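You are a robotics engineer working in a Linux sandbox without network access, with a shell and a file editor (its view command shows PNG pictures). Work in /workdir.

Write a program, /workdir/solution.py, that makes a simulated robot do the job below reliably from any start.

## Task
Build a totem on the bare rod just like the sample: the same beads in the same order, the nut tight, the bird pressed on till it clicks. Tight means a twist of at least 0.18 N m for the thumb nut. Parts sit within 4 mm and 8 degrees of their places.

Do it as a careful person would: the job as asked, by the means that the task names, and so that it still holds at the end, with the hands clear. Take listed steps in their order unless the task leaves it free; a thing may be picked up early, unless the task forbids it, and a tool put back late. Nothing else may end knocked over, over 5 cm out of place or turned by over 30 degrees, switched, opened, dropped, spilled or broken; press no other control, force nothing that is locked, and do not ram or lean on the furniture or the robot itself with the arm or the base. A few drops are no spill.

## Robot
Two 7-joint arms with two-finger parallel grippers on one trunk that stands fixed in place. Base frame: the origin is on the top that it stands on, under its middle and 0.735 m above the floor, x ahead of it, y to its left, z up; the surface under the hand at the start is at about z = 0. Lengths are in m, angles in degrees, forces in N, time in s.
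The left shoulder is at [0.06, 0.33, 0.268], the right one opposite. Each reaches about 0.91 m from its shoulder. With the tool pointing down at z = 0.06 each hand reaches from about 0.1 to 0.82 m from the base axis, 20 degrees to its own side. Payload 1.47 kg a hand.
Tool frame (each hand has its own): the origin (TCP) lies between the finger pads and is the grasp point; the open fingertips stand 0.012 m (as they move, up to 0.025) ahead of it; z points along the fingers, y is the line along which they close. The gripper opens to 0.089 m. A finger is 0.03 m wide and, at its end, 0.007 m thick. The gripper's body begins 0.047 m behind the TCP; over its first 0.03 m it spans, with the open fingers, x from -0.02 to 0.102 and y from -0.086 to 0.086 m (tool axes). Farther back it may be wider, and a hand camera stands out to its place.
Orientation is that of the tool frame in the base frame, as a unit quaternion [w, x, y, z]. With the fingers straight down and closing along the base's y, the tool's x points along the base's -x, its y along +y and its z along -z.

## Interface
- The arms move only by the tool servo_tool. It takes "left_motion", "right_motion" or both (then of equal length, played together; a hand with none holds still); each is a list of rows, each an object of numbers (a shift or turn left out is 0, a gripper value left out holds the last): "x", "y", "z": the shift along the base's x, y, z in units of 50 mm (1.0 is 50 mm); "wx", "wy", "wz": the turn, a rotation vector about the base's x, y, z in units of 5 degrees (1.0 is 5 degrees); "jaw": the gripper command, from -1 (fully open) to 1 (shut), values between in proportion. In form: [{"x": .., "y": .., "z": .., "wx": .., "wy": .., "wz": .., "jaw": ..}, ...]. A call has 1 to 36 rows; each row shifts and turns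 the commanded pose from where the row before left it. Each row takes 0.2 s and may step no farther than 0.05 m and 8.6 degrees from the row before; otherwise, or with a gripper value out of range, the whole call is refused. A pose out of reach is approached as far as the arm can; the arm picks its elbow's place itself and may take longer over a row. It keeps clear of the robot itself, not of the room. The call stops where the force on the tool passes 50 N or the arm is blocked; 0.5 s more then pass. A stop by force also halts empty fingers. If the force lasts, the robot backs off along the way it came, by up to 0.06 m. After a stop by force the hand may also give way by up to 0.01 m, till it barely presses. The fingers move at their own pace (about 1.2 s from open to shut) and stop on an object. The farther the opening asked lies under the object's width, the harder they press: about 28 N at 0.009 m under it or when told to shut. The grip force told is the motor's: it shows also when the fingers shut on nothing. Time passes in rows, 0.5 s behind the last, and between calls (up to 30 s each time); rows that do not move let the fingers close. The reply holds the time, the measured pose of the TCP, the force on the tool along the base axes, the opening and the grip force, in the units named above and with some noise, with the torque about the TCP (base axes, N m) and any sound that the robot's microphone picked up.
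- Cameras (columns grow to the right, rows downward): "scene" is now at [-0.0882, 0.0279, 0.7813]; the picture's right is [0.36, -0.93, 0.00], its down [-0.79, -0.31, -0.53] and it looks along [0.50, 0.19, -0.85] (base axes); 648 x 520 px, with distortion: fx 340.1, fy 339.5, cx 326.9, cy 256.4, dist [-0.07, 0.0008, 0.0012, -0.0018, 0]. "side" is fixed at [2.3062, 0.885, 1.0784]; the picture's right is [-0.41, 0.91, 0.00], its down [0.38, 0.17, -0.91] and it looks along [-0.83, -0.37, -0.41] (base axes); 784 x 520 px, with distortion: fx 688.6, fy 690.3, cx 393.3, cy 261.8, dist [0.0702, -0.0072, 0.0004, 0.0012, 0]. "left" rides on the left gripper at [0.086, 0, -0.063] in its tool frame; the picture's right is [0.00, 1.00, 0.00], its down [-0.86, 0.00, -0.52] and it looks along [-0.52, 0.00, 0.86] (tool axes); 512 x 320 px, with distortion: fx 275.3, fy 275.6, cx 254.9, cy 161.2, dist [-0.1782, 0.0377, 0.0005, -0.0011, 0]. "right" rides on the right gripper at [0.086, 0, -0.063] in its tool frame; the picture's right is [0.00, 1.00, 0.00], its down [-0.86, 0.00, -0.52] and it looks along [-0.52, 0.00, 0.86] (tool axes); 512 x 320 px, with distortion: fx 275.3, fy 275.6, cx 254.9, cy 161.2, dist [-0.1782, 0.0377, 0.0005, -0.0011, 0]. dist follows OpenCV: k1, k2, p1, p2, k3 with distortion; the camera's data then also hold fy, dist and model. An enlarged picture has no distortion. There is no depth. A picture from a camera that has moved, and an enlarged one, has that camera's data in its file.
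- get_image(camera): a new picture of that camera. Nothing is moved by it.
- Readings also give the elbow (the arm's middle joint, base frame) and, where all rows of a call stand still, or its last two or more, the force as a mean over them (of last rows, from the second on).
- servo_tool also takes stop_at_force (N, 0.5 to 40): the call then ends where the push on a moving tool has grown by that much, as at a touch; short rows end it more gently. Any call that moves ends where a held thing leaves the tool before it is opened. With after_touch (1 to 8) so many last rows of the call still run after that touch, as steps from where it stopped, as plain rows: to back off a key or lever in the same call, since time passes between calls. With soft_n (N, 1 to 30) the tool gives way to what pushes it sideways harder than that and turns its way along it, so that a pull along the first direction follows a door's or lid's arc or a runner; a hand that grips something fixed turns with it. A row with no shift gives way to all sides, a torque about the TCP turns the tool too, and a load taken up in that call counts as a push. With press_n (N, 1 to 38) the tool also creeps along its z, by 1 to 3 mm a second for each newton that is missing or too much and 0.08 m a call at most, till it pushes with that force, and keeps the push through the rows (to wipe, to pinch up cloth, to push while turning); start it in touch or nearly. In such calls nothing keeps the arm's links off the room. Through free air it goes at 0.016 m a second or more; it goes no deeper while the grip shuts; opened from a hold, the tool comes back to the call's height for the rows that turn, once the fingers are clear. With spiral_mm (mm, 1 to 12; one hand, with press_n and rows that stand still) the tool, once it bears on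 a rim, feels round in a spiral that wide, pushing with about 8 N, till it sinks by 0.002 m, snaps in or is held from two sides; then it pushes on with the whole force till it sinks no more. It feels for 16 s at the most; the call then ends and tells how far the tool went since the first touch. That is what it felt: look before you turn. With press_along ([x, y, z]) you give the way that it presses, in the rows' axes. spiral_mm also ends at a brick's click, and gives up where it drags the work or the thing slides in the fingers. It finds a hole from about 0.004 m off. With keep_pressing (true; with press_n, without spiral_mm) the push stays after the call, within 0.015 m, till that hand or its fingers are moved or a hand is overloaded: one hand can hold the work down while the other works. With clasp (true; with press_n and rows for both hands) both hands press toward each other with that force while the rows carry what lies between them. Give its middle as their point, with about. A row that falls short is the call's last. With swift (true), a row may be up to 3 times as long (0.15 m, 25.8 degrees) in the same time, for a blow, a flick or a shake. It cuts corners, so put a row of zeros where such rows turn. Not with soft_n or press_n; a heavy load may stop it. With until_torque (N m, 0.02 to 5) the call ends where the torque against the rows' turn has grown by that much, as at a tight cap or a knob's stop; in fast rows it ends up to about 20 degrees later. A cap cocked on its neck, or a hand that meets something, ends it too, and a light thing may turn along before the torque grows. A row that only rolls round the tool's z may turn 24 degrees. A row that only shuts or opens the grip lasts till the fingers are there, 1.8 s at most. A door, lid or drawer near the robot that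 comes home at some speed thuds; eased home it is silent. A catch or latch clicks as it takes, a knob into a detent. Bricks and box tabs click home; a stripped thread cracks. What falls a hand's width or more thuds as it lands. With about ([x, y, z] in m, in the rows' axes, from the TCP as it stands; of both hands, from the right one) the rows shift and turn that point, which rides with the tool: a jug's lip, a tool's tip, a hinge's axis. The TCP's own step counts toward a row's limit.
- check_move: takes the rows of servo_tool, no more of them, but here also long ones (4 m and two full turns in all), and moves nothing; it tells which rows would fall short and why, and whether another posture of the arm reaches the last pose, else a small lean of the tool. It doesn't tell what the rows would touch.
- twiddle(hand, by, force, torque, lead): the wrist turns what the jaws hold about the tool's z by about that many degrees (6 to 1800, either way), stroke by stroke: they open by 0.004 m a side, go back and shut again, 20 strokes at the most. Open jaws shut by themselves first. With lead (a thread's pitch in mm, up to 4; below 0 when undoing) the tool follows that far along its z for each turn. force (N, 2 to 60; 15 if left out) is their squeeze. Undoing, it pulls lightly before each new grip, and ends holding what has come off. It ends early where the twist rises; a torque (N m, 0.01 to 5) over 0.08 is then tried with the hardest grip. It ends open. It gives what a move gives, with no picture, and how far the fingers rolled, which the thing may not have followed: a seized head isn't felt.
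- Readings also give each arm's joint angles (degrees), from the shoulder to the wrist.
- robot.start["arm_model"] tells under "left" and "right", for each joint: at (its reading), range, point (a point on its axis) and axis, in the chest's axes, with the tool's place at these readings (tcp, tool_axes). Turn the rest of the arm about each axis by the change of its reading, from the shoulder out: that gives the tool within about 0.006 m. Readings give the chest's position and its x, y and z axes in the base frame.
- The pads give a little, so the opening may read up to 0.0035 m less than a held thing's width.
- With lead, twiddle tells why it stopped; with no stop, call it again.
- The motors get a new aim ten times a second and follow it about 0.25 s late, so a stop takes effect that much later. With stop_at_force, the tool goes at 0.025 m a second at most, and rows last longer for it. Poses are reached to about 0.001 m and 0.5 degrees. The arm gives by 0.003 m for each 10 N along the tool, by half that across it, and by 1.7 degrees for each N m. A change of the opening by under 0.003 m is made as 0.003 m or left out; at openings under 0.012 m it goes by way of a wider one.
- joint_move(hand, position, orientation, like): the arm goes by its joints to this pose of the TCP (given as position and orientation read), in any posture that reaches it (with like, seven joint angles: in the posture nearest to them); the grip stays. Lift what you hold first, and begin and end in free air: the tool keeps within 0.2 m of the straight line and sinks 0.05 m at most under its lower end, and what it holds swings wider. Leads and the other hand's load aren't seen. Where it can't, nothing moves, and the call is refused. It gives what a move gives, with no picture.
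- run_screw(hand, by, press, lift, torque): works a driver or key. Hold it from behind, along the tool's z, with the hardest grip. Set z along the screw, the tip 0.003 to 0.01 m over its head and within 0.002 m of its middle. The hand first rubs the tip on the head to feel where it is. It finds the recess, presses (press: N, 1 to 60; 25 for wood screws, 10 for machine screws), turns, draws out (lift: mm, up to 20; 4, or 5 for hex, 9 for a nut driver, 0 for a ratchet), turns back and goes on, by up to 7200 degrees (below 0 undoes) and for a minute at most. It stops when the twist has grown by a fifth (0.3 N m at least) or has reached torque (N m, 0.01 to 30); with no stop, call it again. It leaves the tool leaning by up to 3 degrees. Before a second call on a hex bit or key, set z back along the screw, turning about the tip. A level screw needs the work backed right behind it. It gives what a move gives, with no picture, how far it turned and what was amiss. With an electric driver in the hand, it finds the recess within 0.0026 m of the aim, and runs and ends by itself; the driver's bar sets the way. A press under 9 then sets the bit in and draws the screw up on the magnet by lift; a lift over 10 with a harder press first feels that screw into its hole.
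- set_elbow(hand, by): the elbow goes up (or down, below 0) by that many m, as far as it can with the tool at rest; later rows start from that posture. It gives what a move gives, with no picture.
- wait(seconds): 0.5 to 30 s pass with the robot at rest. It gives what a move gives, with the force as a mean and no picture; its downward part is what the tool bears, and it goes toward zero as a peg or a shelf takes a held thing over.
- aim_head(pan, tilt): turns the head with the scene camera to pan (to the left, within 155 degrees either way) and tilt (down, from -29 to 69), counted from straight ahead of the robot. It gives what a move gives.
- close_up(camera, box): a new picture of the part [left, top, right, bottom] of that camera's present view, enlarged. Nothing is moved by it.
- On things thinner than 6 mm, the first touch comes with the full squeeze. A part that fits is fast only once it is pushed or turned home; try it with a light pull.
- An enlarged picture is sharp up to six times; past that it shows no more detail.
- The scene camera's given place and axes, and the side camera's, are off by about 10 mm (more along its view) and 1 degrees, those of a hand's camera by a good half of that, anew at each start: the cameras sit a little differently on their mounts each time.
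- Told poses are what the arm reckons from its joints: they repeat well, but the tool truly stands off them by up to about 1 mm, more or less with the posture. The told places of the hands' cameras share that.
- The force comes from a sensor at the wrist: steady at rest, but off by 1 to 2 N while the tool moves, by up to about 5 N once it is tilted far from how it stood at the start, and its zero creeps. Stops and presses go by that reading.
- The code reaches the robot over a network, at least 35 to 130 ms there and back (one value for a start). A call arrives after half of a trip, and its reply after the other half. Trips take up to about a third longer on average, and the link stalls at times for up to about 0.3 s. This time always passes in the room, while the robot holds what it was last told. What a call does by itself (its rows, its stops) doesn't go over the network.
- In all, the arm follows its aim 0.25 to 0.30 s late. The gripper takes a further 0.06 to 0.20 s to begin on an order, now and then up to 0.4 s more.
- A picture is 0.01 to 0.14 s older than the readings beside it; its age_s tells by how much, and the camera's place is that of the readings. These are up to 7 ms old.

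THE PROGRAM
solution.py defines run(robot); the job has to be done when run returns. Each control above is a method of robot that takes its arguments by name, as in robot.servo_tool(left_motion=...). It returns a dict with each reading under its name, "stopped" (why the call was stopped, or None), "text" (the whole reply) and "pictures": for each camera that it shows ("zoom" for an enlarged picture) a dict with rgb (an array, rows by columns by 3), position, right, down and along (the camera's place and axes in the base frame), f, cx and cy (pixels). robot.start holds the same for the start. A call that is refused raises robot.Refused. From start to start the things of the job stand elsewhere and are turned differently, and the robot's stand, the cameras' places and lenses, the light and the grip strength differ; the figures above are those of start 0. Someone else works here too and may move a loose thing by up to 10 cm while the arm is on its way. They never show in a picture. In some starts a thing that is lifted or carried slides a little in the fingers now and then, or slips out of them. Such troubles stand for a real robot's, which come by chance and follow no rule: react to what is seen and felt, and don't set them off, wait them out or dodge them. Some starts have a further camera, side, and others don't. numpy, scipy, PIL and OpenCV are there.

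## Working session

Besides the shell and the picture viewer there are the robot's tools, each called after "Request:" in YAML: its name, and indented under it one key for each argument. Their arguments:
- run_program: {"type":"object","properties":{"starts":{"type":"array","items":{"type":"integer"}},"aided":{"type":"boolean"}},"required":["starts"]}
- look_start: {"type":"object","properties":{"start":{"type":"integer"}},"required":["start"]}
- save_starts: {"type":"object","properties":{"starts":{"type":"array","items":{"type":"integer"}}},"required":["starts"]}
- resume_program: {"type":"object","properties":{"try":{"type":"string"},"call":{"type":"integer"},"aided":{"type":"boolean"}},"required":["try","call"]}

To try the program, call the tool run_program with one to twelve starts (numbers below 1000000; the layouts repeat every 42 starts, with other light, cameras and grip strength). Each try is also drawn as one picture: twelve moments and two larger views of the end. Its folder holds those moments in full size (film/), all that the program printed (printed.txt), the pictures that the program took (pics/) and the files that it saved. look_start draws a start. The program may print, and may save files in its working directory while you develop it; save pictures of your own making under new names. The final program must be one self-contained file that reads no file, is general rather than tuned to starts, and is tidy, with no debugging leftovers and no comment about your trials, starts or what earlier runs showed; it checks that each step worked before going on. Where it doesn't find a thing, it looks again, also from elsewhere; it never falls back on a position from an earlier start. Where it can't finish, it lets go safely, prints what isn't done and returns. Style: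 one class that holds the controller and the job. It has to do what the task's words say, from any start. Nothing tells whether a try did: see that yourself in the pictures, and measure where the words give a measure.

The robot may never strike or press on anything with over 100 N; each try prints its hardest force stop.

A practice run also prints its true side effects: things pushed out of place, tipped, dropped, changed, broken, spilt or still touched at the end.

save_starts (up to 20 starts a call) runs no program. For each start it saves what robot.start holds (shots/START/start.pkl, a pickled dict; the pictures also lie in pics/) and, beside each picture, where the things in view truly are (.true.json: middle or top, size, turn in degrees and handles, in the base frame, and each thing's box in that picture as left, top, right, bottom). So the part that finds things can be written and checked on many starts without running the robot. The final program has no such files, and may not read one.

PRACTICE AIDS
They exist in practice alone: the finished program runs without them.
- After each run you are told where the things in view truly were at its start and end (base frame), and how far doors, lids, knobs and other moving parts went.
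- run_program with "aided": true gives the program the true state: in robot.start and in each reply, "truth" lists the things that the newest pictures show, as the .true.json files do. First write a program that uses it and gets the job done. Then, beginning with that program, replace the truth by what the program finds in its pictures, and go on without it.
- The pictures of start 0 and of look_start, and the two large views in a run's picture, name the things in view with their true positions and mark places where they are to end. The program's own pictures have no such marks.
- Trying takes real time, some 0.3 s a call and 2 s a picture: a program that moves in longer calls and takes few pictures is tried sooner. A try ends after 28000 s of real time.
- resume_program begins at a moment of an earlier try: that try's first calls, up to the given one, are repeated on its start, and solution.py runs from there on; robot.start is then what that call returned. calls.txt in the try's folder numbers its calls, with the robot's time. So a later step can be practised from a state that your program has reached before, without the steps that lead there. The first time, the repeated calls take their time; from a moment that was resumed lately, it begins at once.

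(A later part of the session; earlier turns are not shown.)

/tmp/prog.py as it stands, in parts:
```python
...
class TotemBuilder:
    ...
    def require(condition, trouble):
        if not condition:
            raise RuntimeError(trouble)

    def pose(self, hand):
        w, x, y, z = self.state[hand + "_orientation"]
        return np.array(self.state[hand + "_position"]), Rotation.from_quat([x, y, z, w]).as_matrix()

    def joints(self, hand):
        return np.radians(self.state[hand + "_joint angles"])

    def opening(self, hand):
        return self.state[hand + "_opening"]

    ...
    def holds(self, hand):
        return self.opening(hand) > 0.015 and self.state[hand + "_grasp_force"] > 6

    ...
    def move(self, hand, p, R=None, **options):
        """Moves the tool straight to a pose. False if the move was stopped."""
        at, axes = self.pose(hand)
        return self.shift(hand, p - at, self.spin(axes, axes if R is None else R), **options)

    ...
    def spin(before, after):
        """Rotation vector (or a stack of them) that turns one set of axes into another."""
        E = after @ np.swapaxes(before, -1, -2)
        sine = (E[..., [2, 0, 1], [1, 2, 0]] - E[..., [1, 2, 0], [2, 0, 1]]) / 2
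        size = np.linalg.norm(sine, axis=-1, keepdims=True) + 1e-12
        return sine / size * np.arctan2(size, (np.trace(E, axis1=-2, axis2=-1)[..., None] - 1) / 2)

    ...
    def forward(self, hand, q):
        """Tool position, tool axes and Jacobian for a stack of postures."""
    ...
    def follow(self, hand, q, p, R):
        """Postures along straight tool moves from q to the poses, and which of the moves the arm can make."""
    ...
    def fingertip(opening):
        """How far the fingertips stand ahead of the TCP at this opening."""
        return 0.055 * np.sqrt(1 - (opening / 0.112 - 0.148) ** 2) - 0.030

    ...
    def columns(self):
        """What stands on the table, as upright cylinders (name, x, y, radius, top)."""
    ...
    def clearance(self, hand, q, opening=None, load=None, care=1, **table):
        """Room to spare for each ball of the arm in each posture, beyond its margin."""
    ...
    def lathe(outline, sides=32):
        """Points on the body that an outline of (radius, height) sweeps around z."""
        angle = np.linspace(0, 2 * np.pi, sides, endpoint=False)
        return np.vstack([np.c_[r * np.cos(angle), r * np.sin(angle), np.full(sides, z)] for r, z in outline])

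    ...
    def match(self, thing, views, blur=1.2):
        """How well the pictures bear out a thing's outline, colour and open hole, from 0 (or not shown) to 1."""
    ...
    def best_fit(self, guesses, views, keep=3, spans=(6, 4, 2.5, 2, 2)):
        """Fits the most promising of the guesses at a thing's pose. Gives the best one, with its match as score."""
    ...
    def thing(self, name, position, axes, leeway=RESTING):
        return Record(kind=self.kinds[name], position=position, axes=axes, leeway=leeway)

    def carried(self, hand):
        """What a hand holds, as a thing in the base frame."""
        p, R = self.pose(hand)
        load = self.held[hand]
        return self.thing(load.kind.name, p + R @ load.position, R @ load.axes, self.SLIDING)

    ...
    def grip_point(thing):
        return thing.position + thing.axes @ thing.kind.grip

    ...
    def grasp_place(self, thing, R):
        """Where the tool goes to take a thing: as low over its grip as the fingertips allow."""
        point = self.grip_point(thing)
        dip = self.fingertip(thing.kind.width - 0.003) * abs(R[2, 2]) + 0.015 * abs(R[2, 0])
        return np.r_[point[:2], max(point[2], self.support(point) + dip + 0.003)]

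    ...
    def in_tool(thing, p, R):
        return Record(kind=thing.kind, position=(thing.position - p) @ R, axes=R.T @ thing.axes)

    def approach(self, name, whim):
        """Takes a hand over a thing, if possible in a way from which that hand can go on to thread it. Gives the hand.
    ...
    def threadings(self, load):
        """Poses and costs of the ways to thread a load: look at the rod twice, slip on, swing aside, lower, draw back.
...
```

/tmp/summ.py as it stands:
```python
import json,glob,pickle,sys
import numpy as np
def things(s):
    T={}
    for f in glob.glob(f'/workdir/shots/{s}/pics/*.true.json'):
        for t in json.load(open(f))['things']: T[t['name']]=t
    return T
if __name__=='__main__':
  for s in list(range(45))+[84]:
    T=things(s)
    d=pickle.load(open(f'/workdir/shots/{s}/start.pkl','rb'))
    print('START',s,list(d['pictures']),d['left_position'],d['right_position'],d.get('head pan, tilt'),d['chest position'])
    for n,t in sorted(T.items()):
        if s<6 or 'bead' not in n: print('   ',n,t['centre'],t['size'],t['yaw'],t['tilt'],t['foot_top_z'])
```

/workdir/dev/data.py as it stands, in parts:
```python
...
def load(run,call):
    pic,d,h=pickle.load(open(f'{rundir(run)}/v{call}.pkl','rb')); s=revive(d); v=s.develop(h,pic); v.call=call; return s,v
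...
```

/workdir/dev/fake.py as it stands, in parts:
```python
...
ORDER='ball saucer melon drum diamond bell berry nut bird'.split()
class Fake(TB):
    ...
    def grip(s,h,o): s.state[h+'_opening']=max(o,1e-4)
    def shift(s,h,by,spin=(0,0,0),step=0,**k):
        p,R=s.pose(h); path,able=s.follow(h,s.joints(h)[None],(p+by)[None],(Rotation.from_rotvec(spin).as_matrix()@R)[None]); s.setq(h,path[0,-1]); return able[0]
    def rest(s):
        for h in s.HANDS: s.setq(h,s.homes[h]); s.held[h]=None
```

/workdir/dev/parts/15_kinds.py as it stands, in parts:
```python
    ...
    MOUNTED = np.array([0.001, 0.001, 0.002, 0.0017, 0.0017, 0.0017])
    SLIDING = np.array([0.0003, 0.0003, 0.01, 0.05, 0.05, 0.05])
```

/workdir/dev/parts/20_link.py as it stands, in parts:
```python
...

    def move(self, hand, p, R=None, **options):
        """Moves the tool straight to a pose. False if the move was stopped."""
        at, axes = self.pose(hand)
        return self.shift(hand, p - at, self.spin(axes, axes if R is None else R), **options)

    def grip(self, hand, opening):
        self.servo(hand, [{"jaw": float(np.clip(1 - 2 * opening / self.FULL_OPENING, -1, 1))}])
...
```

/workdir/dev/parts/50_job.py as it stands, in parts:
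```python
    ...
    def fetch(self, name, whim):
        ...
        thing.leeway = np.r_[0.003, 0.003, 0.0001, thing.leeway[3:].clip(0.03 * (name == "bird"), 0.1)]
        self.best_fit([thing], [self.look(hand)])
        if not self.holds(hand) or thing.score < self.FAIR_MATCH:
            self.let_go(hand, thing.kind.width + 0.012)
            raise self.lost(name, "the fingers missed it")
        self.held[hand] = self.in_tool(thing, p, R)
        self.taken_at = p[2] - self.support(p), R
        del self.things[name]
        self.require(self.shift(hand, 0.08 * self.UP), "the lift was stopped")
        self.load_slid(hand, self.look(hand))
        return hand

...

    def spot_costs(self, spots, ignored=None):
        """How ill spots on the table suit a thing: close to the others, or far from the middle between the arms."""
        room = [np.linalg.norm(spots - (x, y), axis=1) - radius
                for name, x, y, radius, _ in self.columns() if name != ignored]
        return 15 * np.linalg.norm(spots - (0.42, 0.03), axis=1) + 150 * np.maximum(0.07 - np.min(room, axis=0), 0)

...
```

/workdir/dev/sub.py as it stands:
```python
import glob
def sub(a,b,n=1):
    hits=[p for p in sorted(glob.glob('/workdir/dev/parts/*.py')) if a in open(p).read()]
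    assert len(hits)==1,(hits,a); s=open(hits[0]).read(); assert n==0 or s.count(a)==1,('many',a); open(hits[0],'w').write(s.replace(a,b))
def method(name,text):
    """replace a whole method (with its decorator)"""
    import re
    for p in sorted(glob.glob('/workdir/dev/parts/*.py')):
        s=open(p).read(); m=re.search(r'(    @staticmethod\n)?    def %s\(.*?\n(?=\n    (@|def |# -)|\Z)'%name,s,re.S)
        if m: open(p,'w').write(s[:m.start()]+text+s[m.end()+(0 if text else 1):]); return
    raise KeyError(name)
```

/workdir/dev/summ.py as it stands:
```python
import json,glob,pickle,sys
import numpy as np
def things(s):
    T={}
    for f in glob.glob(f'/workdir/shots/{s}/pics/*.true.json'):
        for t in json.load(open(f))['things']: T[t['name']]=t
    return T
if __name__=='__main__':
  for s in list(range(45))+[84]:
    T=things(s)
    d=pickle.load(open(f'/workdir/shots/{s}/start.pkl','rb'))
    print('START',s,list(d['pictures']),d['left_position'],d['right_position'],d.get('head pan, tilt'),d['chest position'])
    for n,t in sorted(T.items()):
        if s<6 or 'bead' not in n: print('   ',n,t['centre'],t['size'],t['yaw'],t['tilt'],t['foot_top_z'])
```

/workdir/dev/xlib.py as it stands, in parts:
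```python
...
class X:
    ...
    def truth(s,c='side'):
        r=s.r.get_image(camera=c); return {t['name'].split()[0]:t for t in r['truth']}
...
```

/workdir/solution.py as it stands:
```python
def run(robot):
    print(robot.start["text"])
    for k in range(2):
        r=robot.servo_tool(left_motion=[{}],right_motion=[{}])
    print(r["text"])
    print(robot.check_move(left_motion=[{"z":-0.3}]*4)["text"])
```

```bash
cd /workdir; cp dev/old/final_v2.py solution.py; cd dev; cat data.py; cat t.py; cat fake.py; cat feas.py
```

```text
import sys,glob,pickle,os,subprocess,time,numpy as np,cv2
from types import SimpleNamespace as Record
np.set_printoptions(precision=4,suppress=True,linewidth=190)
src=''.join(open(f).read() for f in sorted(glob.glob('/workdir/dev/parts/[0-8]*.py')))
open('/tmp/prog.py','w').write(src); sys.path.insert(0,'/tmp')
import prog; TB=prog.TotemBuilder
SHORT={'totem':'stand','thumb':'nut'}
def rundir(run): return sorted(glob.glob(f'/workdir/runs/{run}'))[-1] if not run.startswith('/') else run
def revive(d):
    s=TB.__new__(TB); s.__dict__.update(d); s.kinds=s.catalogue()
    for t in [*s.things.values(),*filter(None,s.held.values())]: t.kind=s.kinds[t.kind.name]
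    return s
def load(run,call):
    pic,d,h=pickle.load(open(f'{rundir(run)}/v{call}.pkl','rb')); s=revive(d); v=s.develop(h,pic); v.call=call; return s,v
def ckpt(run,name): return revive(pickle.load(open(glob.glob(f'{rundir(run)}/{name}*.ckpt')[0],'rb')))
def calls(run): return sorted(int(os.path.basename(f)[1:-4]) for f in glob.glob(f'{rundir(run)}/v*.pkl'))
def draw(s,v,things,span=2,k=3,box=None):
    im=cv2.resize(v.rgb.clip(0,255).astype(np.uint8),None,fx=k,fy=k,interpolation=cv2.INTER_CUBIC)
    for t in things:
        e=s.edges(v,t,span)
        if e is None: continue
        uv=s.project(v,e.points)
        for a,n,o,w in zip(uv,e.normals,e.offset,e.weight):
            cv2.circle(im,tuple(((a+.5)*k*4).astype(int).tolist()),4,(255,255,255),-1,cv2.LINE_AA,2)
            cv2.circle(im,tuple(((a+n*o+.5)*k*4).astype(int).tolist()),4,(255,0,0) if w>.5 else (0,0,255),-1,cv2.LINE_AA,2)
    if box is not None: im=im[max(box[1],0)*k:box[3]*k,max(box[0],0)*k:box[2]*k]
    return im
def crop(s,v,t,r=90,k=3,span=2,at=None):
    u=s.project(v,t.position if at is None else at).astype(int).clip(r,np.array(v.label.shape[::-1])-r)
    im=draw(s,v,[t],span,k,(u[0]-r,u[1]-r,u[0]+r,u[1]+r)).copy(); cv2.putText(im,str(v.call),(3,16),0,.6,(255,0,0),2); return im
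def save(ims,cols=3):
    while len(ims)%cols and len(ims)>cols: ims.append(ims[0]*0)
    cv2.imwrite('/tmp/m.png',np.vstack([np.hstack(ims[i:i+cols]) for i in range(0,len(ims),cols)])[:,:,::-1])
from data import *
import json
from scipy.spatial.transform import Rotation
d='/workdir/runs/056_start113'
L=[l.split() for l in open(d+'/calls.txt')]
F=[f for f in sorted(glob.glob(d+'/pics/*.png')) if not os.path.basename(f).startswith('000')]
P=dict(zip([int(l[0]) for l in L if l[-1]=='get_image'],F)); print([c for c in P if 205<c<275])
s=ckpt('057_start113','221_bell')
pic0,b0,_=pickle.load(open('/workdir/runs/057_start113/v225.pkl','rb')); s0=revive(b0); p0,R0=s0.pose('left')
C0=np.transpose([pic0[k] for k in('right','down','along')]); Ct=R0.T@C0; ct=(np.array(pic0['position'])-p0)@R0
def view(c):
    pic=json.load(open(P[c][:-3]+'json')); pic['rgb']=cv2.imread(P[c])[:,:,::-1].copy()
    for k in('f','fy','cx','cy','dist'): pic.setdefault(k,pic0[k])
    R=np.transpose([pic[k] for k in('right','down','along')])@Ct.T; R=Rotation.from_matrix(R).as_matrix(); p=np.array(pic['position'])-R@ct
    q,_=s.postures('left',p[None],R[None],True); q=q[np.argmin(np.abs(q[:,2]))]
    s.state.update({'left_position':p,'left_orientation':np.roll(Rotation.from_matrix(R).as_quat(),1),'left_joint angles':np.degrees(q),'left_opening':.067})
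    v=s.develop('left',pic); v.call=c; return v
ims=[]
for a,b,pre in((230,233,[c for c in P if c<230][-2:]),(244,247,(237,240)),([c for c in P if c>253][0],[c for c in P if c>253][1],(251,253))):
    s.things.pop('bell',0); vs=[view(c) for c in pre]; s.review('bell',vs); t=s.things['bell']; print('search',t.position,t.axes[:,2],round(t.score,2))
    v=view(a); print(' review',s.review('bell',[v]),s.things['bell'].position,s.things['bell'].axes[:,2],round(s.things['bell'].score,2)); t=s.things['bell']; ims.append(crop(s,v,t,r=110,k=2))
    plan=s.grasp_place(t,s.pose('left')[1]); v=view(b); print(' plan',plan,'got',s.pose('left')[0],'tilt',np.degrees(np.arcsin(-s.pose('left')[1][2,0])))
    fit=s.best_fit([s.thing('bell',t.position,t.axes,t.leeway)],[v],spans=(14,8,4,2.5,2)); print(' near',fit.position-t.position,fit.axes[:,2],round(fit.score,2)); ims.append(crop(s,v,fit,r=110,k=2))
save(ims[::2]+ims[1::2])
"""kinematic stand-in for the robot: checks planning on true layouts"""
from data import *
from summ import things as true_things
from scipy.spatial.transform import Rotation
ORDER='ball saucer melon drum diamond bell berry nut bird'.split()
class Fake(TB):
    def __init__(s,n):
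        st=pickle.load(open(f'/workdir/shots/{n}/start.pkl','rb')); st.pop('pictures')
        super().__init__(Record(start=st,Refused=KeyError)); s.state=dict(st)
        for name,t in true_things(n).items():
            k=SHORT.get(name.split()[0],name.split()[0]); p=np.array(t['centre'],float); R=s.turn('z',t['yaw'])
            if k in('stand','sample'): p[2]=0
            if k=='bird': R=s.turn('z',t['yaw']+0)@s.turn('x',83)@s.turn('z',8.5); p[2]=.0128
            s.things[k]=s.thing(k,p,R)
        s.table+=[t.position for t in s.things.values()]
        for h in s.HANDS: s.setq(h,np.radians([[60,-60,-40,120,-30,100,-150]])[0]*0+s.joints(h))
        s.homes={}
        for h in ('right','left'): s.park(h); s.homes[h]=s.joints(h)
    def setq(s,h,q):
        p,R,_=s.forward(h,q[None]); s.state[h+'_joint angles']=np.degrees(q); s.state[h+'_position']=p[0]; s.state[h+'_orientation']=np.roll(Rotation.from_matrix(R[0]).as_quat(),1)
    def travel(s,h,a,b): s.setq(h,b); return True
    def options(s,*a,care=1,**k):
        s.care=care; return super().options(*a,care=care,**k)
    def grip(s,h,o): s.state[h+'_opening']=max(o,1e-4)
    def shift(s,h,by,spin=(0,0,0),step=0,**k):
        p,R=s.pose(h); path,able=s.follow(h,s.joints(h)[None],(p+by)[None],(Rotation.from_rotvec(spin).as_matrix()@R)[None]); s.setq(h,path[0,-1]); return able[0]
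    def rest(s):
        for h in s.HANDS: s.setq(h,s.homes[h]); s.held[h]=None
from fake import *
def take(s,name):
    thing=s.things[name]; h=s.approach(name,0); ca=s.care; R=s.pose(h)[1]; p=s.grasp_place(thing,R); load=s.in_tool(thing,p,R)
    s.held[h]=load; del s.things[name]; s.grip(h,2*thing.kind.reach)
    poses,cost=s.threadings(load); c=s.go(h,poses,cost,opening=s.opening(h)+.014,load=load,work='stand')
    tag='%s%d'%(h[0],round(np.degrees(np.arcsin(-R[2,0]))))+('' if ca==1 else 'T')
    tag+='' if s.care==1 else 't'
    if c is None: return tag+'-RELOC'
    fall=(poses[5][0][c]+poses[5][1][c]@load.position)[2]-s.seat(name)
    return tag+('' if fall<.025+.03*(name=='diamond') or name in s.FASTENERS else '/f%.0f'%(fall*1000))
for n in map(int,sys.argv[1:]):
    t0=time.time(); s=Fake(n); out=[]
    for name in ORDER:
        s.rest()
        if name not in s.things: out.append('?'); s.threaded.append(name); continue
        try: out.append(name[:4]+':'+take(s,name))
        except RuntimeError as e: out.append(name[:4]+':FAIL'); s.things.pop(name,0)
        s.threaded.append(name); s.rest()
        if name=='nut':
            s.command=lambda *a,**k:{'stopped':'torque asked'}
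            try: s.tighten()
            except RuntimeError as e:
                if 'tight' not in str(e): out.append('TIGHTEN-FAIL')
    print(n,' '.join(o for o in out if not o.endswith((':l0',':l-0'))),'%.0fs'%(time.time()-t0),flush=True)
```

```bash
cd /workdir/dev; cat > slid.py <<'E'
from data import *
import re
out=[]
for d in sorted(glob.glob('/workdir/runs/0[3-6]*')):
    if not os.path.exists(d+'/log.txt') or int(os.path.basename(d)[:3])<37: continue
    for m in re.finditer(r'  load (\d+) ',open(d+'/log.txt').read()):
        c=int(m.group(1))
        if not os.path.exists(f'{d}/v{c}.pkl'): continue
        try: s,v=load(d,c)
        except Exception as e: continue
        h=v.hand
        if not s.held[h] or not s.holds(h): continue
        was=s.carried(h); n=was.kind.name; t=s.truth.get(n)
        if not t: continue
        def fit(lee):
            return s.best_fit([s.thing(n,was.position-drop*s.UP,was.axes,lee) for drop in np.arange(0,.02,.003)],[v])
        a=fit(s.SLIDING); b=fit(np.array([.0003,.0003,.01,.001,.001,.001]))
        ang=lambda x,y: np.degrees(np.arccos(np.clip(x@y,-1,1)))
        out.append(dict(run=os.path.basename(d),call=c,name=n,s0=s.match(was,[v]),s0b=s.match(was,[v],2),sa=a.score,sb=b.score,turn=ang(a.axes[:,2],was.axes[:,2]),za=(a.position-was.position)[2]*1e3,zb=(b.position-was.position)[2]*1e3,
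          ztrue=(t['centre'][2]-was.position[2])*1e3,tilt=t['tilt'],tw=ang(was.axes[:,2],s.UP),ta=ang(a.axes[:,2],s.UP)))
pickle.dump(out,open('/tmp/slid.pkl','wb')); print(len(out))
E
time python slid.py; python - <<'E'
import pickle,numpy as np
o=pickle.load(open('/tmp/slid.pkl','rb'))
f=[r for r in o if r['turn']>2.5 or abs(r['za'])>2]
print(len(f),'of',len(o))
for r in f:
    print('%s %3d %-7s s0 %.2f sb %.2f sa %.2f | turn %4.1f was %5.1f now %5.1f true %3d | za %5.1f zb %5.1f true %5.1f'%tuple(r[k] for k in 'run call name s0 sb sa turn tw ta tilt za zb ztrue'.split()))
E
```

```text
819
149 of 819
037_start1  78 ball    s0 0.61 sb 0.73 sa 0.86 | turn  4.8 was   0.5 now   5.2 true   6 | za  -0.9 zb  -0.8 true  -0.9
037_start1 116 saucer  s0 0.85 sb 0.87 sa 0.89 | turn  3.0 was   0.2 now   3.2 true   0 | za   0.1 zb   0.4 true   0.5
037_start14  99 saucer  s0 0.74 sb 0.78 sa 0.75 | turn  4.1 was   0.0 now   4.1 true   0 | za  -0.3 zb   0.2 true   0.7
037_start14 196 diamond s0 0.56 sb 0.94 sa 0.94 | turn  0.4 was   0.1 now   0.3 true   0 | za   2.2 zb   2.1 true  -0.1
037_start14 249 berry   s0 0.53 sb 0.88 sa 0.88 | turn  0.8 was   0.3 now   0.7 true   0 | za   2.1 zb   1.9 true  -2.1
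037_start44 110 saucer  s0 0.75 sb 0.79 sa 0.73 | turn  2.9 was   0.0 now   2.9 true   0 | za  -0.2 zb   0.5 true   1.4
037_start44 297 nut     s0 0.60 sb 0.75 sa 0.75 | turn  4.3 was   0.2 now   4.2 true   0 | za   0.7 zb   0.6 true   0.2
037_start46 101 saucer  s0 0.84 sb 0.85 sa 0.84 | turn  3.5 was   0.1 now   3.5 true   0 | za  -0.6 zb  -0.2 true  -0.8
037_start46 107 saucer  s0 0.67 sb 0.69 sa 0.89 | turn  3.7 was   0.1 now   3.6 true   3 | za   0.3 zb  -0.5 true  -0.5
037_start46 221 diamond s0 0.44 sb 0.78 sa 0.69 | turn  2.8 was   0.0 now   2.8 true   0 | za   1.1 zb   1.3 true   2.3
037_start48 101 saucer  s0 0.69 sb 0.79 sa 0.83 | turn  2.9 was   0.0 now   2.9 true   0 | za   0.5 zb   0.7 true   0.6
037_start48 173 drum    s0 0.14 sb 0.63 sa 0.65 | turn  2.4 was   0.0 now   2.4 true   2 | za  -2.3 zb  -2.5 true  -2.0
037_start48 329 bird    s0 0.44 sb 0.48 sa 0.61 | turn  3.4 was   0.4 now   3.1 true   4 | za   0.5 zb   0.3 true  -1.9
037_start49 303 berry   s0 0.51 sb 0.77 sa 0.91 | turn  7.3 was   0.2 now   7.5 true   9 | za   1.0 zb   1.1 true  -0.3
037_start5  71 ball    s0 0.73 sb 0.77 sa 0.94 | turn  5.9 was   0.2 now   6.0 true   6 | za  -0.3 zb  -0.3 true  -1.1
037_start5 103 saucer  s0 0.81 sb 0.81 sa 0.88 | turn  2.6 was   0.2 now   2.4 true   0 | za  -0.6 zb  -0.8 true   1.4
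037_start52 111 saucer  s0 0.66 sb 0.85 sa 0.78 | turn  3.9 was   0.0 now   3.9 true   0 | za   0.4 zb   1.2 true   1.0
037_start52 332 nut     s0 0.52 sb 0.56 sa 0.56 | turn  3.3 was 166.1 now 168.7 true   0 | za  -1.9 zb  -1.0 true  -3.0
037_start53  78 ball    s0 0.51 sb 0.69 sa 0.88 | turn  8.6 was   0.2 now   8.7 true   9 | za  -1.4 zb  -1.4 true  -0.5
037_start53 149 melon   s0 0.56 sb 0.75 sa 0.83 | turn  3.3 was   0.0 now   3.3 true   4 | za  -1.1 zb  -1.0 true  -0.3
037_start53 288 berry   s0 0.67 sb 0.66 sa 0.80 | turn  7.2 was   0.1 now   7.2 true   8 | za   0.3 zb   0.2 true   0.6
037_start54 118 saucer  s0 0.75 sb 0.78 sa 0.69 | turn  2.7 was   0.0 now   2.7 true   0 | za  -0.7 zb   0.2 true   2.3
037_start54 300 nut     s0 0.56 sb 0.65 sa 0.65 | turn  2.6 was   0.3 now   2.8 true   0 | za   0.1 zb   0.2 true  -0.2
037_start55  74 ball    s0 0.58 sb 0.71 sa 0.83 | turn  4.4 was   0.3 now   4.6 true   6 | za  -0.5 zb  -0.4 true  -2.6
037_start55 106 saucer  s0 0.70 sb 0.80 sa 0.78 | turn  3.5 was   0.2 now   3.7 true   0 | za   0.3 zb   0.5 true   2.1
037_start55 110 saucer  s0 0.73 sb 0.74 sa 0.75 | turn  3.2 was   0.4 now   3.0 true   3 | za  -0.8 zb  -0.8 true   1.0
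037_start55 146 melon   s0 0.68 sb 0.74 sa 0.83 | turn  3.6 was   0.2 now   3.6 true   4 | za   0.6 zb   0.6 true  -1.7
037_start55 234 diamond s0 0.35 sb 0.90 sa 0.89 | turn  0.5 was   0.3 now   0.7 true   1 | za   2.6 zb   2.5 true  -0.4
037_start55 307 nut     s0 0.27 sb 0.71 sa 0.71 | turn  1.7 was   0.1 now   1.8 true   2 | za  -2.8 zb  -2.8 true  -1.4
037_start55 367 bird    s0 0.30 sb 0.50 sa 0.59 | turn  3.1 was   0.1 now   3.1 true   5 | za   0.2 zb   0.5 true   1.3
040_start14 105 saucer  s0 0.78 sb 0.78 sa 0.74 | turn  4.9 was   0.0 now   4.9 true   0 | za  -1.3 zb  -0.7 true   0.1
040_start14 110 saucer  s0 0.62 sb 0.68 sa 0.84 | turn  2.8 was   0.1 now   2.7 true   5 | za   1.0 zb   0.6 true   1.2
040_start14 392 bell    s0 0.26 sb 0.80 sa 0.80 | turn  1.1 was   0.3 now   1.3 true   0 | za  -3.0 zb  -3.2 true  -2.6
040_start14 410 bell    s0 0.19 sb 0.62 sa 0.62 | turn  1.3 was   2.6 now   3.9 true   4 | za   4.2 zb   4.2 true   0.1
040_start14 432 bell    s0 0.37 sb 0.66 sa 0.69 | turn  2.7 was 180.0 now 177.3 true 180 | za   1.4 zb   1.5 true   0.3
040_start14 437 bell    s0 0.23 sb 0.82 sa 0.81 | turn  0.9 was 179.6 now 178.8 true 178 | za  -6.6 zb  -6.6 true  -7.8
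040_start14 441 bell    s0 0.24 sb 0.84 sa 0.83 | turn  0.4 was 179.9 now 179.6 true 178 | za  -3.9 zb  -3.9 true  -4.8
040_start14 463 bell    s0 0.15 sb 0.19 sa 0.24 | turn  4.4 was   0.4 now   4.8 true   1 | za  -1.6 zb  -1.4 true   2.9
040_start14 513 bell    s0 0.15 sb 0.21 sa 0.22 | turn  3.1 was   0.0 now   3.1 true   3 | za -10.2 zb -10.1 true   3.2
040_start14 602 bell    s0 0.14 sb 0.22 sa 0.22 | turn  1.0 was   0.3 now   1.0 true   0 | za -10.5 zb -10.5 true   3.7
040_start14 645 bell    s0 0.11 sb 0.23 sa 0.24 | turn  1.5 was   0.2 now   1.4 true   0 | za -10.5 zb -10.5 true   4.1
040_start6 100 saucer  s0 0.65 sb 0.76 sa 0.83 | turn  3.3 was   0.0 now   3.3 true   1 | za   0.4 zb   1.3 true   1.4
040_start7 109 saucer  s0 0.80 sb 0.80 sa 0.85 | turn  3.1 was   0.1 now   3.0 true   0 | za  -0.6 zb  -0.5 true   0.4
042_start1 128 saucer  s0 0.80 sb 0.82 sa 0.79 | turn  3.6 was   0.2 now   3.5 true   0 | za  -0.5 zb   0.3 true   1.0
042_start1 297 bell    s0 0.29 sb 0.77 sa 0.89 | turn  3.7 was   0.3 now   3.4 true   3 | za  -6.3 zb  -6.4 true  -6.2
042_start49  74 ball    s0 0.64 sb 0.81 sa 0.92 | turn  3.6 was   0.2 now   3.5 true   3 | za  -0.7 zb  -0.7 true  -0.9
042_start49 127 saucer  s0 0.41 sb 0.86 sa 0.85 | turn  1.1 was   0.3 now   0.8 true   0 | za   2.4 zb   2.3 true   1.2
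042_start49 198 drum    s0 0.12 sb 0.77 sa 0.77 | turn  1.3 was   0.0 now   1.3 true   2 | za  -4.5 zb  -4.4 true  -3.7
042_start49 404 bird    s0 0.49 sb 0.67 sa 0.69 | turn  4.2 was   0.1 now   4.2 true   0 | za   0.3 zb  -0.1 true  -0.8
042_start50  99 saucer  s0 0.45 sb 0.54 sa 0.53 | turn  3.0 was   0.1 now   3.0 true   0 | za   0.3 zb   0.8 true   2.7
042_start51 102 saucer  s0 0.70 sb 0.75 sa 0.73 | turn  2.8 was   0.0 now   2.8 true   0 | za   0.2 zb   0.2 true   0.7
042_start51 135 melon   s0 0.52 sb 0.56 sa 0.56 | turn  2.8 was   0.0 now   2.8 true   0 | za   0.0 zb   0.3 true   0.1
042_start51 245 bell    s0 0.31 sb 0.79 sa 0.71 | turn  3.3 was   0.1 now   3.3 true   0 | za  -1.1 zb  -1.1 true  -0.9
042_start52 105 saucer  s0 0.83 sb 0.84 sa 0.72 | turn  4.3 was   0.3 now   4.6 true   0 | za  -0.4 zb   0.4 true   0.7
042_start52 192 drum    s0 0.35 sb 0.72 sa 0.73 | turn  0.9 was   0.3 now   0.7 true   0 | za   2.5 zb   2.4 true   0.3
042_start52 314 nut     s0 0.72 sb 0.72 sa 0.71 | turn  2.7 was   0.0 now   2.7 true   0 | za   0.2 zb  -0.0 true   0.5
042_start52 319 nut     s0 0.62 sb 0.71 sa 0.70 | turn  2.5 was   0.1 now   2.6 true   3 | za   1.1 zb   0.9 true   0.1
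042_start52 323 nut     s0 0.53 sb 0.63 sa 0.61 | turn  3.1 was   0.2 now   3.1 true   4 | za  -0.5 zb  -0.8 true  -0.6
042_start53 114 saucer  s0 0.70 sb 0.77 sa 0.87 | turn  3.3 was   0.1 now   3.4 true   0 | za   0.5 zb   0.2 true   2.0
042_start53 217 diamond s0 0.49 sb 0.90 sa 0.85 | turn  2.7 was   0.3 now   2.4 true   0 | za   1.0 zb   1.2 true   1.9
042_start57 204 diamond s0 0.66 sb 0.87 sa 0.69 | turn  3.5 was   0.3 now   3.8 true   0 | za   0.0 zb   0.6 true   0.9
042_start57 357 bird    s0 0.27 sb 0.32 sa 0.33 | turn  4.0 was   0.3 now   4.2 true  10 | za  -1.5 zb  -0.5 true  -1.8
045_start50  75 bell    s0 0.51 sb 0.73 sa 0.83 | turn  3.1 was   0.2 now   3.1 true   3 | za   1.7 zb   1.9 true  -0.3
045_start50  98 bell    s0 0.73 sb 0.74 sa 0.84 | turn  6.4 was 180.0 now 173.6 true 180 | za   1.7 zb   0.1 true   0.2
045_start50 103 bell    s0 0.63 sb 0.85 sa 0.86 | turn  3.1 was 179.9 now 177.0 true 174 | za   0.1 zb   0.1 true  -2.1
045_start50 135 bell    s0 0.52 sb 0.68 sa 0.74 | turn  2.5 was   0.2 now   2.4 true   2 | za   0.9 zb   0.5 true   0.3
045_start50 182 nut     s0 0.22 sb 0.61 sa 0.77 | turn  7.2 was   0.4 now   7.1 true   6 | za   5.7 zb   5.6 true   7.5
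045_start50 204 nut     s0 0.49 sb 0.50 sa 0.58 | turn  4.9 was  87.7 now  92.1 true  90 | za  -0.2 zb  -0.8 true  -0.8
045_start50 210 nut     s0 0.48 sb 0.51 sa 0.54 | turn  2.9 was   0.4 now   2.5 true   6 | za   1.0 zb   0.4 true  -0.7
045_start51  65 bell    s0 0.59 sb 0.59 sa 0.61 | turn  5.3 was   0.0 now   5.3 true   0 | za  -0.4 zb  -0.4 true  -0.4
045_start51  86 bell    s0 0.22 sb 0.70 sa 0.67 | turn  1.7 was   1.4 now   3.1 true   1 | za   4.7 zb   4.8 true   0.9
045_start51  93 bell    s0 0.35 sb 0.66 sa 0.76 | turn  3.5 was 179.8 now 176.7 true 177 | za   2.7 zb   2.1 true   3.1
045_start51 109 bell    s0 0.45 sb 0.71 sa 0.79 | turn  3.1 was 176.1 now 176.6 true 178 | za  -2.2 zb  -1.6 true  -3.6
045_start51 131 bell    s0 0.69 sb 0.74 sa 0.80 | turn  3.6 was 180.0 now 176.4 true 180 | za   0.3 zb  -0.6 true  -1.3
045_start51 135 bell    s0 0.61 sb 0.79 sa 0.83 | turn  3.3 was 179.9 now 176.7 true 176 | za   0.2 zb  -0.2 true  -1.7
045_start51 160 bell    s0 0.19 sb 0.67 sa 0.70 | turn  0.5 was   0.2 now   0.6 true   4 | za   3.7 zb   4.0 true   1.4
045_start51 201 nut     s0 0.23 sb 0.64 sa 0.65 | turn  1.7 was   1.2 now   1.2 true   3 | za   4.1 zb   4.1 true   1.5
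045_start51 209 nut     s0 0.24 sb 0.41 sa 0.43 | turn  2.1 was 179.9 now 177.8 true 178 | za   2.3 zb   2.1 true   2.8
045_start51 249 nut     s0 0.38 sb 0.45 sa 0.46 | turn  1.0 was  74.5 now  75.5 true 180 | za  -9.0 zb  -9.0 true  -6.5
045_start51 269 nut     s0 0.39 sb 0.50 sa 0.54 | turn  2.5 was  71.2 now  73.7 true 180 | za  -8.6 zb  -9.1 true  -6.3
045_start52  82 bell    s0 0.35 sb 0.88 sa 0.87 | turn  1.6 was   1.2 now   1.1 true   0 | za   2.7 zb   2.5 true   0.1
045_start52 124 bell    s0 0.69 sb 0.75 sa 0.82 | turn  3.9 was 179.9 now 176.0 true 180 | za   0.9 zb   0.5 true   0.3
045_start52 147 bell    s0 0.62 sb 0.61 sa 0.57 | turn  2.0 was   0.0 now   2.0 true   1 | za   2.3 zb   1.7 true  -0.1
045_start52 187 nut     s0 0.56 sb 0.75 sa 0.73 | turn  2.9 was   0.1 now   2.9 true   0 | za   0.9 zb   0.8 true  -1.1
045_start52 198 nut     s0 0.55 sb 0.71 sa 0.73 | turn  3.8 was   2.8 now   5.1 true   4 | za  -1.3 zb  -1.2 true  -3.7
045_start52 246 nut     s0 0.37 sb 0.45 sa 0.46 | turn  1.5 was   0.3 now   1.3 true 180 | za -10.7 zb -10.4 true   2.6
045_start52 268 nut     s0 0.44 sb 0.44 sa 0.45 | turn  3.2 was   0.0 now   3.2 true 180 | za   0.3 zb   0.2 true   2.9
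045_start57 123 nut     s0 0.12 sb 0.17 sa 0.17 | turn  0.4 was   0.4 now   0.8 true   4 | za  -5.8 zb  -6.0 true   6.3
045_start57 146 nut     s0 0.70 sb 0.70 sa 0.74 | turn  3.7 was  90.6 now  93.4 true  90 | za   0.2 zb   0.1 true   0.3
046_start51 247 nut     s0 0.48 sb 0.59 sa 0.62 | turn  4.3 was 179.7 now 175.6 true 179 | za   0.1 zb  -0.3 true   0.8
046_start51 263 nut     s0 0.32 sb 0.49 sa 0.52 | turn  4.1 was   0.1 now   4.1 true   3 | za  -1.6 zb  -2.0 true  -1.4
047_start52 241 nut     s0 0.71 sb 0.74 sa 0.74 | turn  3.0 was 180.0 now 177.0 true 180 | za   0.4 zb   0.4 true   0.8
047_start52 250 nut     s0 0.71 sb 0.83 sa 0.84 | turn  3.1 was 179.8 now 176.7 true 177 | za   0.9 zb   1.0 true   0.0
047_start52 268 nut     s0 0.20 sb 0.61 sa 0.65 | turn  4.6 was   0.1 now   4.6 true   2 | za   3.6 zb   3.3 true   3.4
048_start52 241 nut     s0 0.74 sb 0.75 sa 0.77 | turn  3.0 was 180.0 now 177.0 true 180 | za   0.1 zb   0.1 true   0.2
049_start69  99 ball    s0 0.59 sb 0.56 sa 0.58 | turn  3.1 was  81.8 now  79.1 true  78 | za   1.1 zb   0.8 true   3.6
049_start69 127 saucer  s0 0.82 sb 0.85 sa 0.80 | turn  3.3 was   0.2 now   3.1 true   0 | za  -0.2 zb   0.5 true   1.5
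049_start69 151 saucer  s0 0.70 sb 0.84 sa 0.87 | turn  3.1 was   0.0 now   3.1 true   0 | za  -1.7 zb  -1.5 true  -0.3
049_start69 256 drum    s0 0.30 sb 0.79 sa 0.77 | turn  1.5 was  90.8 now  89.5 true  90 | za  -2.6 zb  -2.7 true  -3.2
049_start69 309 diamond s0 0.47 sb 0.51 sa 0.56 | turn  3.8 was  41.8 now  38.1 true  43 | za   0.9 zb   0.4 true   0.6
049_start69 446 nut     s0 0.60 sb 0.69 sa 0.69 | turn  3.1 was 180.0 now 176.9 true 180 | za  -1.9 zb  -1.4 true  -0.0
049_start69 472 nut     s0 0.75 sb 0.75 sa 0.77 | turn  2.5 was 179.8 now 177.3 true 180 | za  -0.1 zb   0.0 true  -0.3
049_start69 492 nut     s0 0.25 sb 0.50 sa 0.51 | turn  1.3 was   0.3 now   1.5 true   3 | za   2.1 zb   2.0 true   2.3
049_start70 140 saucer  s0 0.79 sb 0.81 sa 0.88 | turn  2.8 was   0.1 now   2.9 true   0 | za   0.2 zb   0.2 true   1.0
049_start70 145 saucer  s0 0.81 sb 0.80 sa 0.86 | turn  3.1 was   0.2 now   3.3 true   3 | za   0.5 zb  -0.2 true  -0.0
049_start70 283 diamond s0 0.23 sb 0.86 sa 0.78 | turn  3.0 was   0.0 now   3.0 true   1 | za  -6.2 zb  -6.0 true  -5.6
049_start72 260 melon   s0 0.61 sb 0.79 sa 0.81 | turn  2.8 was   0.0 now   2.8 true 180 | za   1.3 zb   1.3 true   0.8
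049_start72 350 diamond s0 0.89 sb 0.89 sa 0.85 | turn  2.6 was   0.0 now   2.6 true   0 | za  -0.6 zb  -0.4 true   0.3
049_start72 376 diamond s0 0.49 sb 0.49 sa 0.51 | turn  4.0 was   0.1 now   4.0 true   7 | za   0.3 zb   0.0 true   0.4
049_start72 380 diamond s0 0.51 sb 0.53 sa 0.53 | turn  3.0 was   0.2 now   2.9 true   4 | za   0.5 zb   0.3 true   0.8
049_start72 559 berry   s0 0.54 sb 0.58 sa 0.62 | turn  4.3 was   0.2 now   4.3 true 175 | za   0.7 zb   0.6 true  -0.2
049_start72 620 nut     s0 0.76 sb 0.79 sa 0.79 | turn  2.7 was 180.0 now 177.3 true 180 | za   0.2 zb   0.4 true   1.4
049_start72 644 nut     s0 0.20 sb 0.50 sa 0.52 | turn  1.4 was   0.3 now   1.5 true   3 | za   2.3 zb   2.3 true   2.0
049_start74 165 saucer  s0 0.64 sb 0.63 sa 0.65 | turn  3.1 was   0.1 now   3.0 true   0 | za  -0.4 zb   0.2 true  -0.4
049_start74 217 melon   s0 0.52 sb 0.57 sa 0.59 | turn  2.5 was  97.7 now  95.2 true  83 | za   0.5 zb   0.2 true   0.2
049_start74 224 melon   s0 0.45 sb 0.61 sa 0.55 | turn  1.0 was 179.9 now 179.0 true   5 | za   5.9 zb   4.1 true   2.2
049_start74 325 diamond s0 0.25 sb 0.74 sa 0.73 | turn  0.6 was   0.2 now   0.7 true 180 | za  -6.0 zb  -6.0 true  -5.1
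049_start74 396 bell    s0 0.80 sb 0.81 sa 0.82 | turn  2.5 was 129.5 now 127.0 true 126 | za   0.9 zb   0.2 true   0.6
049_start74 402 bell    s0 0.56 sb 0.68 sa 0.90 | turn  6.0 was 179.9 now 174.0 true 178 | za   1.0 zb  -1.0 true  -1.3
049_start74 428 bell    s0 0.26 sb 0.76 sa 0.77 | turn  0.9 was   0.4 now   1.3 true   5 | za   2.9 zb   2.7 true   2.8
049_start74 521 nut     s0 0.23 sb 0.77 sa 0.78 | turn  2.5 was   0.1 now   2.4 true   0 | za  -2.4 zb  -2.5 true  -1.9
054_start75 198 diamond s0 0.63 sb 0.86 sa 0.79 | turn  3.2 was   0.0 now   3.2 true   0 | za   0.6 zb   1.0 true   1.5
054_start76  96 saucer  s0 0.82 sb 0.84 sa 0.81 | turn  3.9 was   0.0 now   3.9 true   0 | za  -1.0 zb  -0.2 true  -0.4
054_start76 125 melon   s0 0.59 sb 0.71 sa 0.82 | turn  4.2 was   0.0 now   4.2 true   4 | za  -0.3 zb  -0.3 true  -1.2
054_start76 194 diamond s0 0.22 sb 0.90 sa 0.88 | turn  2.6 was   0.3 now   2.5 true   1 | za  -2.9 zb  -2.7 true  -3.3
054_start77 108 saucer  s0 0.73 sb 0.85 sa 0.83 | turn  3.7 was   0.1 now   3.7 true   0 | za   0.2 zb   1.1 true   0.2
054_start77 113 saucer  s0 0.58 sb 0.76 sa 0.89 | turn  4.1 was   0.2 now   4.2 true   4 | za   0.2 zb  -0.5 true  -0.0
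054_start78  97 saucer  s0 0.82 sb 0.81 sa 0.84 | turn  2.9 was   0.3 now   2.8 true   0 | za  -0.2 zb   0.3 true   0.4
054_start78 102 saucer  s0 0.72 sb 0.74 sa 0.87 | turn  3.3 was   0.3 now   3.5 true   3 | za   0.6 zb   0.1 true   0.2
054_start78 131 melon   s0 0.80 sb 0.83 sa 0.85 | turn  2.6 was   0.1 now   2.6 true   0 | za   0.7 zb   0.3 true   0.1
054_start78 168 drum    s0 0.14 sb 0.69 sa 0.69 | turn  0.5 was   0.1 now   0.4 true   0 | za  -6.3 zb  -6.2 true  -5.8
054_start78 255 berry   s0 0.63 sb 0.73 sa 0.90 | turn  8.2 was   0.1 now   8.3 true   9 | za  -0.3 zb  -0.4 true   0.5
054_start79 101 saucer  s0 0.82 sb 0.80 sa 0.72 | turn  4.8 was   0.0 now   4.8 true   0 | za  -1.0 zb  -0.3 true   1.6
054_start79 106 saucer  s0 0.62 sb 0.67 sa 0.89 | turn  4.7 was   0.2 now   4.6 true   5 | za   1.9 zb   0.7 true   3.2
054_start79 212 diamond s0 0.32 sb 0.83 sa 0.79 | turn  1.9 was   0.1 now   2.0 true   0 | za   3.3 zb   3.2 true   0.8
054_start80  91 saucer  s0 0.71 sb 0.75 sa 0.73 | turn  3.5 was   0.1 now   3.4 true   0 | za  -0.6 zb   0.8 true   0.2
054_start81  95 saucer  s0 0.82 sb 0.80 sa 0.83 | turn  3.6 was   0.1 now   3.5 true   0 | za  -0.4 zb  -0.4 true  -0.2
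054_start81 206 diamond s0 0.52 sb 0.52 sa 0.53 | turn  4.5 was   0.2 now   4.4 true   0 | za  -0.5 zb  -0.2 true   0.6
054_start82 100 saucer  s0 0.79 sb 0.83 sa 0.67 | turn  4.0 was   0.1 now   4.0 true   0 | za  -1.1 zb   0.2 true   2.0
054_start82 104 saucer  s0 0.65 sb 0.69 sa 0.82 | turn  2.6 was   0.2 now   2.8 true   4 | za   1.2 zb   0.7 true   2.4
054_start82 262 berry   s0 0.62 sb 0.75 sa 0.79 | turn  3.8 was   0.1 now   3.7 true   4 | za   1.3 zb   1.3 true  -0.6
054_start83 101 saucer  s0 0.75 sb 0.83 sa 0.74 | turn  3.1 was   0.0 now   3.1 true   0 | za  -0.9 zb  -0.6 true   1.7
054_start83 105 saucer  s0 0.54 sb 0.86 sa 0.92 | turn  3.4 was   0.3 now   3.2 true   3 | za   1.9 zb   1.7 true   1.4
054_start83 253 berry   s0 0.65 sb 0.86 sa 0.89 | turn  2.9 was   0.1 now   2.8 true   4 | za   0.7 zb   0.6 true   0.7
064_start127 209 drum    s0 0.42 sb 0.43 sa 0.48 | turn  3.8 was   0.1 now   4.0 true   0 | za   0.1 zb   0.5 true   0.0
064_start127 226 drum    s0 0.26 sb 0.36 sa 0.38 | turn  3.1 was   0.4 now   3.4 true   4 | za  -1.0 zb  -1.3 true  -0.3
064_start127 230 drum    s0 0.34 sb 0.34 sa 0.37 | turn  4.4 was   0.1 now   4.4 true   1 | za  -0.3 zb  -0.3 true   1.0
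064_start127 234 drum    s0 0.33 sb 0.32 sa 0.40 | turn  5.4 was   0.1 now   5.5 true   5 | za   0.4 zb  -1.1 true   1.1
064_start127 238 drum    s0 0.44 sb 0.44 sa 0.45 | turn  3.1 was   0.3 now   2.9 true   2 | za  -0.3 zb   0.0 true   0.9
real	3m1.774s
user	3m11.390s
sys	0m5.689s
```

```bash
cd /workdir/dev; cp -r parts old/parts_v2; python - <<'E'
from sub import *
sub('from scipy.spatial.transform import Rotation','from scipy.spatial import ConvexHull\nfrom scipy.spatial.transform import Rotation')
sub('''    SLIDING = np.array([0.0003, 0.0003, 0.01, 0.05, 0.05, 0.05])
''','''    SLIDING = np.array([0.0003, 0.0003, 0.01, 0.001, 0.001, 0.001])
    TWISTING = np.array([0.0003, 0.0003, 0.01, 0.05, 0.05, 0.05])
''')
method('move','''    def move(self, hand, p, R=None, **options):
        """Moves the tool straight to a pose. False if the move was stopped or fell short."""
        at, axes = self.pose(hand)
        went = self.shift(hand, p - at, self.spin(axes, axes if R is None else R), **options)
        return went and np.linalg.norm(p - self.pose(hand)[0]) < 0.004
''')
method('load_slid','''    def lift(self, hand):
        """Lifts the load, and draws it away from the table's rim as it rises, so that it cannot fall to the floor."""
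        p, R = self.pose(hand)
        shifts = np.vstack([0.08 * self.UP, self.lathe([(0.04, 0.08), (0.08, 0.08)], 16)])
        path, able = self.follow(hand, np.tile(self.joints(hand), (len(shifts), 1)), p + shifts, R)
        room, slack = self.clearance(hand, path, load=self.held[hand]), self.slack(hand, path)
        able &= (room >= np.minimum(0.005, room[0])).all(axis=(1, 2)) & (slack >= np.minimum(3, slack[0])).all(axis=1)
        cost = self.spot_costs((p + shifts)[:, :2]) + 40 * np.linalg.norm(shifts, axis=1)
        self.require(self.shift(hand, shifts[np.argmin(np.where(able, cost, np.inf))]), "the lift was stopped")

    def load_slid(self, hand, view):
        """Checks that the load is still between the fingers, and notes where it is if it has slid. True if it has."""
        def fit(leeway):
            return self.best_fit([self.thing(was.kind.name, was.position - drop * self.UP, was.axes, leeway)
                                  for drop in np.arange(0, 0.02, 0.003)], [view])

        was = self.carried(hand)
        slid, twisted = fit(self.SLIDING), fit(self.TWISTING)
        self.require(self.holds(hand) and max(slid.score, twisted.score) > self.FAIR_MATCH, "it slipped")
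        # Light and background can feign a slight twist, so only a clearly better match counts as one.
        now = twisted if twisted.score > slid.score + 0.085 else slid
        turned = now.axes[:, 2] @ was.axes[:, 2] <= np.cos(np.radians(2.5))
        if np.linalg.norm(now.position - was.position) < 0.002 and not turned:
            return False
        self.held[hand] = self.in_tool(now, *self.pose(hand))
        depth = min(self.held[hand].position[2], self.grip_point(self.held[hand])[2])
        self.require(depth < self.fingertip(self.opening(hand)) - 0.002, "it slid to the fingertips")
        return True
''')
sub('''        self.require(self.shift(hand, 0.08 * self.UP), "the lift was stopped")
        self.load_slid(''','''        self.lift(hand)
        self.load_slid(''')
method('spot_costs','''    def inland(self, spots):
        """How far spots lie inside the part of the table that is known from what stood on it."""
        sides = ConvexHull(np.array(self.table)[:, :2]).equations
        return -(spots @ sides[:, :2].T + sides[:, 2]).max(axis=-1)

    def spot_costs(self, spots, ignored=None):
        """How ill spots suit a thing: close to the others or the table's rim, or far from between the arms."""
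        room = np.min([np.linalg.norm(spots - (x, y), axis=1) - radius
                       for name, x, y, radius, _ in self.columns() if name != ignored], axis=0)
        return (15 * np.linalg.norm(spots - (0.42, 0.03), axis=1) + 150 * np.maximum(0.07 - room, 0)
                + 100 * np.maximum(0.07 - self.inland(spots), 0))
''')
E
grep -n "SLIDING" parts/*.py
cat > carry.py <<'E'
from fake import *
def take(s,name):
    thing=s.things[name]; h=s.approach(name,0); R=s.pose(h)[1]; p=s.grasp_place(thing,R); s.move(h,p); load=s.in_tool(thing,p,R)
    s.held[h]=load; del s.things[name]; s.grip(h,2*thing.kind.reach); s.lift(h); p1=s.pose(h)[0]
    s.track=[]; poses,cost=s.threadings(load); c=s.go(h,poses,cost,opening=s.opening(h)+.014,load=load,work='stand')
    tr=np.vstack(s.track) if s.track else p1[None]
    rec.append(dict(n=n,name=name,p=p,p1=p1,track=tr,d0=s.inland(p[:2]),d1=s.inland(p1[:2]),dmin=s.inland(tr[:,:2]).min(),table=np.array(s.table),ok=c is not None))
class F(Fake):
    track=[]
    def travel(s,h,a,b):
        if s.held[h]: s.track.append(s.forward(h,np.linspace(a,b,25))[0])
        return super().travel(h,a,b)
rec=[]
for n in map(int,sys.argv[2:]):
    s=F(n)
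    for name in ORDER:
        s.rest()
        if name in s.things:
            try: take(s,name)
            except RuntimeError as e: print(n,name,e); s.things.pop(name,0)
        s.threaded.append(name)
pickle.dump(rec,open(f'/tmp/carry{sys.argv[1]}.pkl','wb'))
E
ls ../shots | sort -n | tr '\n' ' '; export OMP_NUM_THREADS=1 OPENBLAS_NUM_THREADS=1; (time python carry.py a $(seq 0 20)) 2>&1 | tail -8 & sleep 2; (time python carry.py b $(seq 21 41)) 2>&1 | tail -8; wait
```

```text
parts/15_kinds.py:40:    SLIDING = np.array([0.0003, 0.0003, 0.01, 0.001, 0.001, 0.001])
parts/40_sight.py:384:        return self.thing(load.kind.name, p + R @ load.position, R @ load.axes, self.SLIDING)
parts/50_job.py:227:        slid, twisted = fit(self.SLIDING), fit(self.TWISTING)
0 1 2 3 4 5 6 7 8 9 10 11 12 13 14 15 16 17 18 19 20 21 22 23 24 25 26 27 28 29 30 31 32 33 34 35 36 37 38 39 40 41 42 43 44 84 35 melon the lift was stopped
37 bird the lift was stopped

real	6m29.190s
user	6m4.439s
sys	0m13.790s
5 berry the lift was stopped

real	7m3.753s
user	6m40.728s
sys	0m14.726s
```

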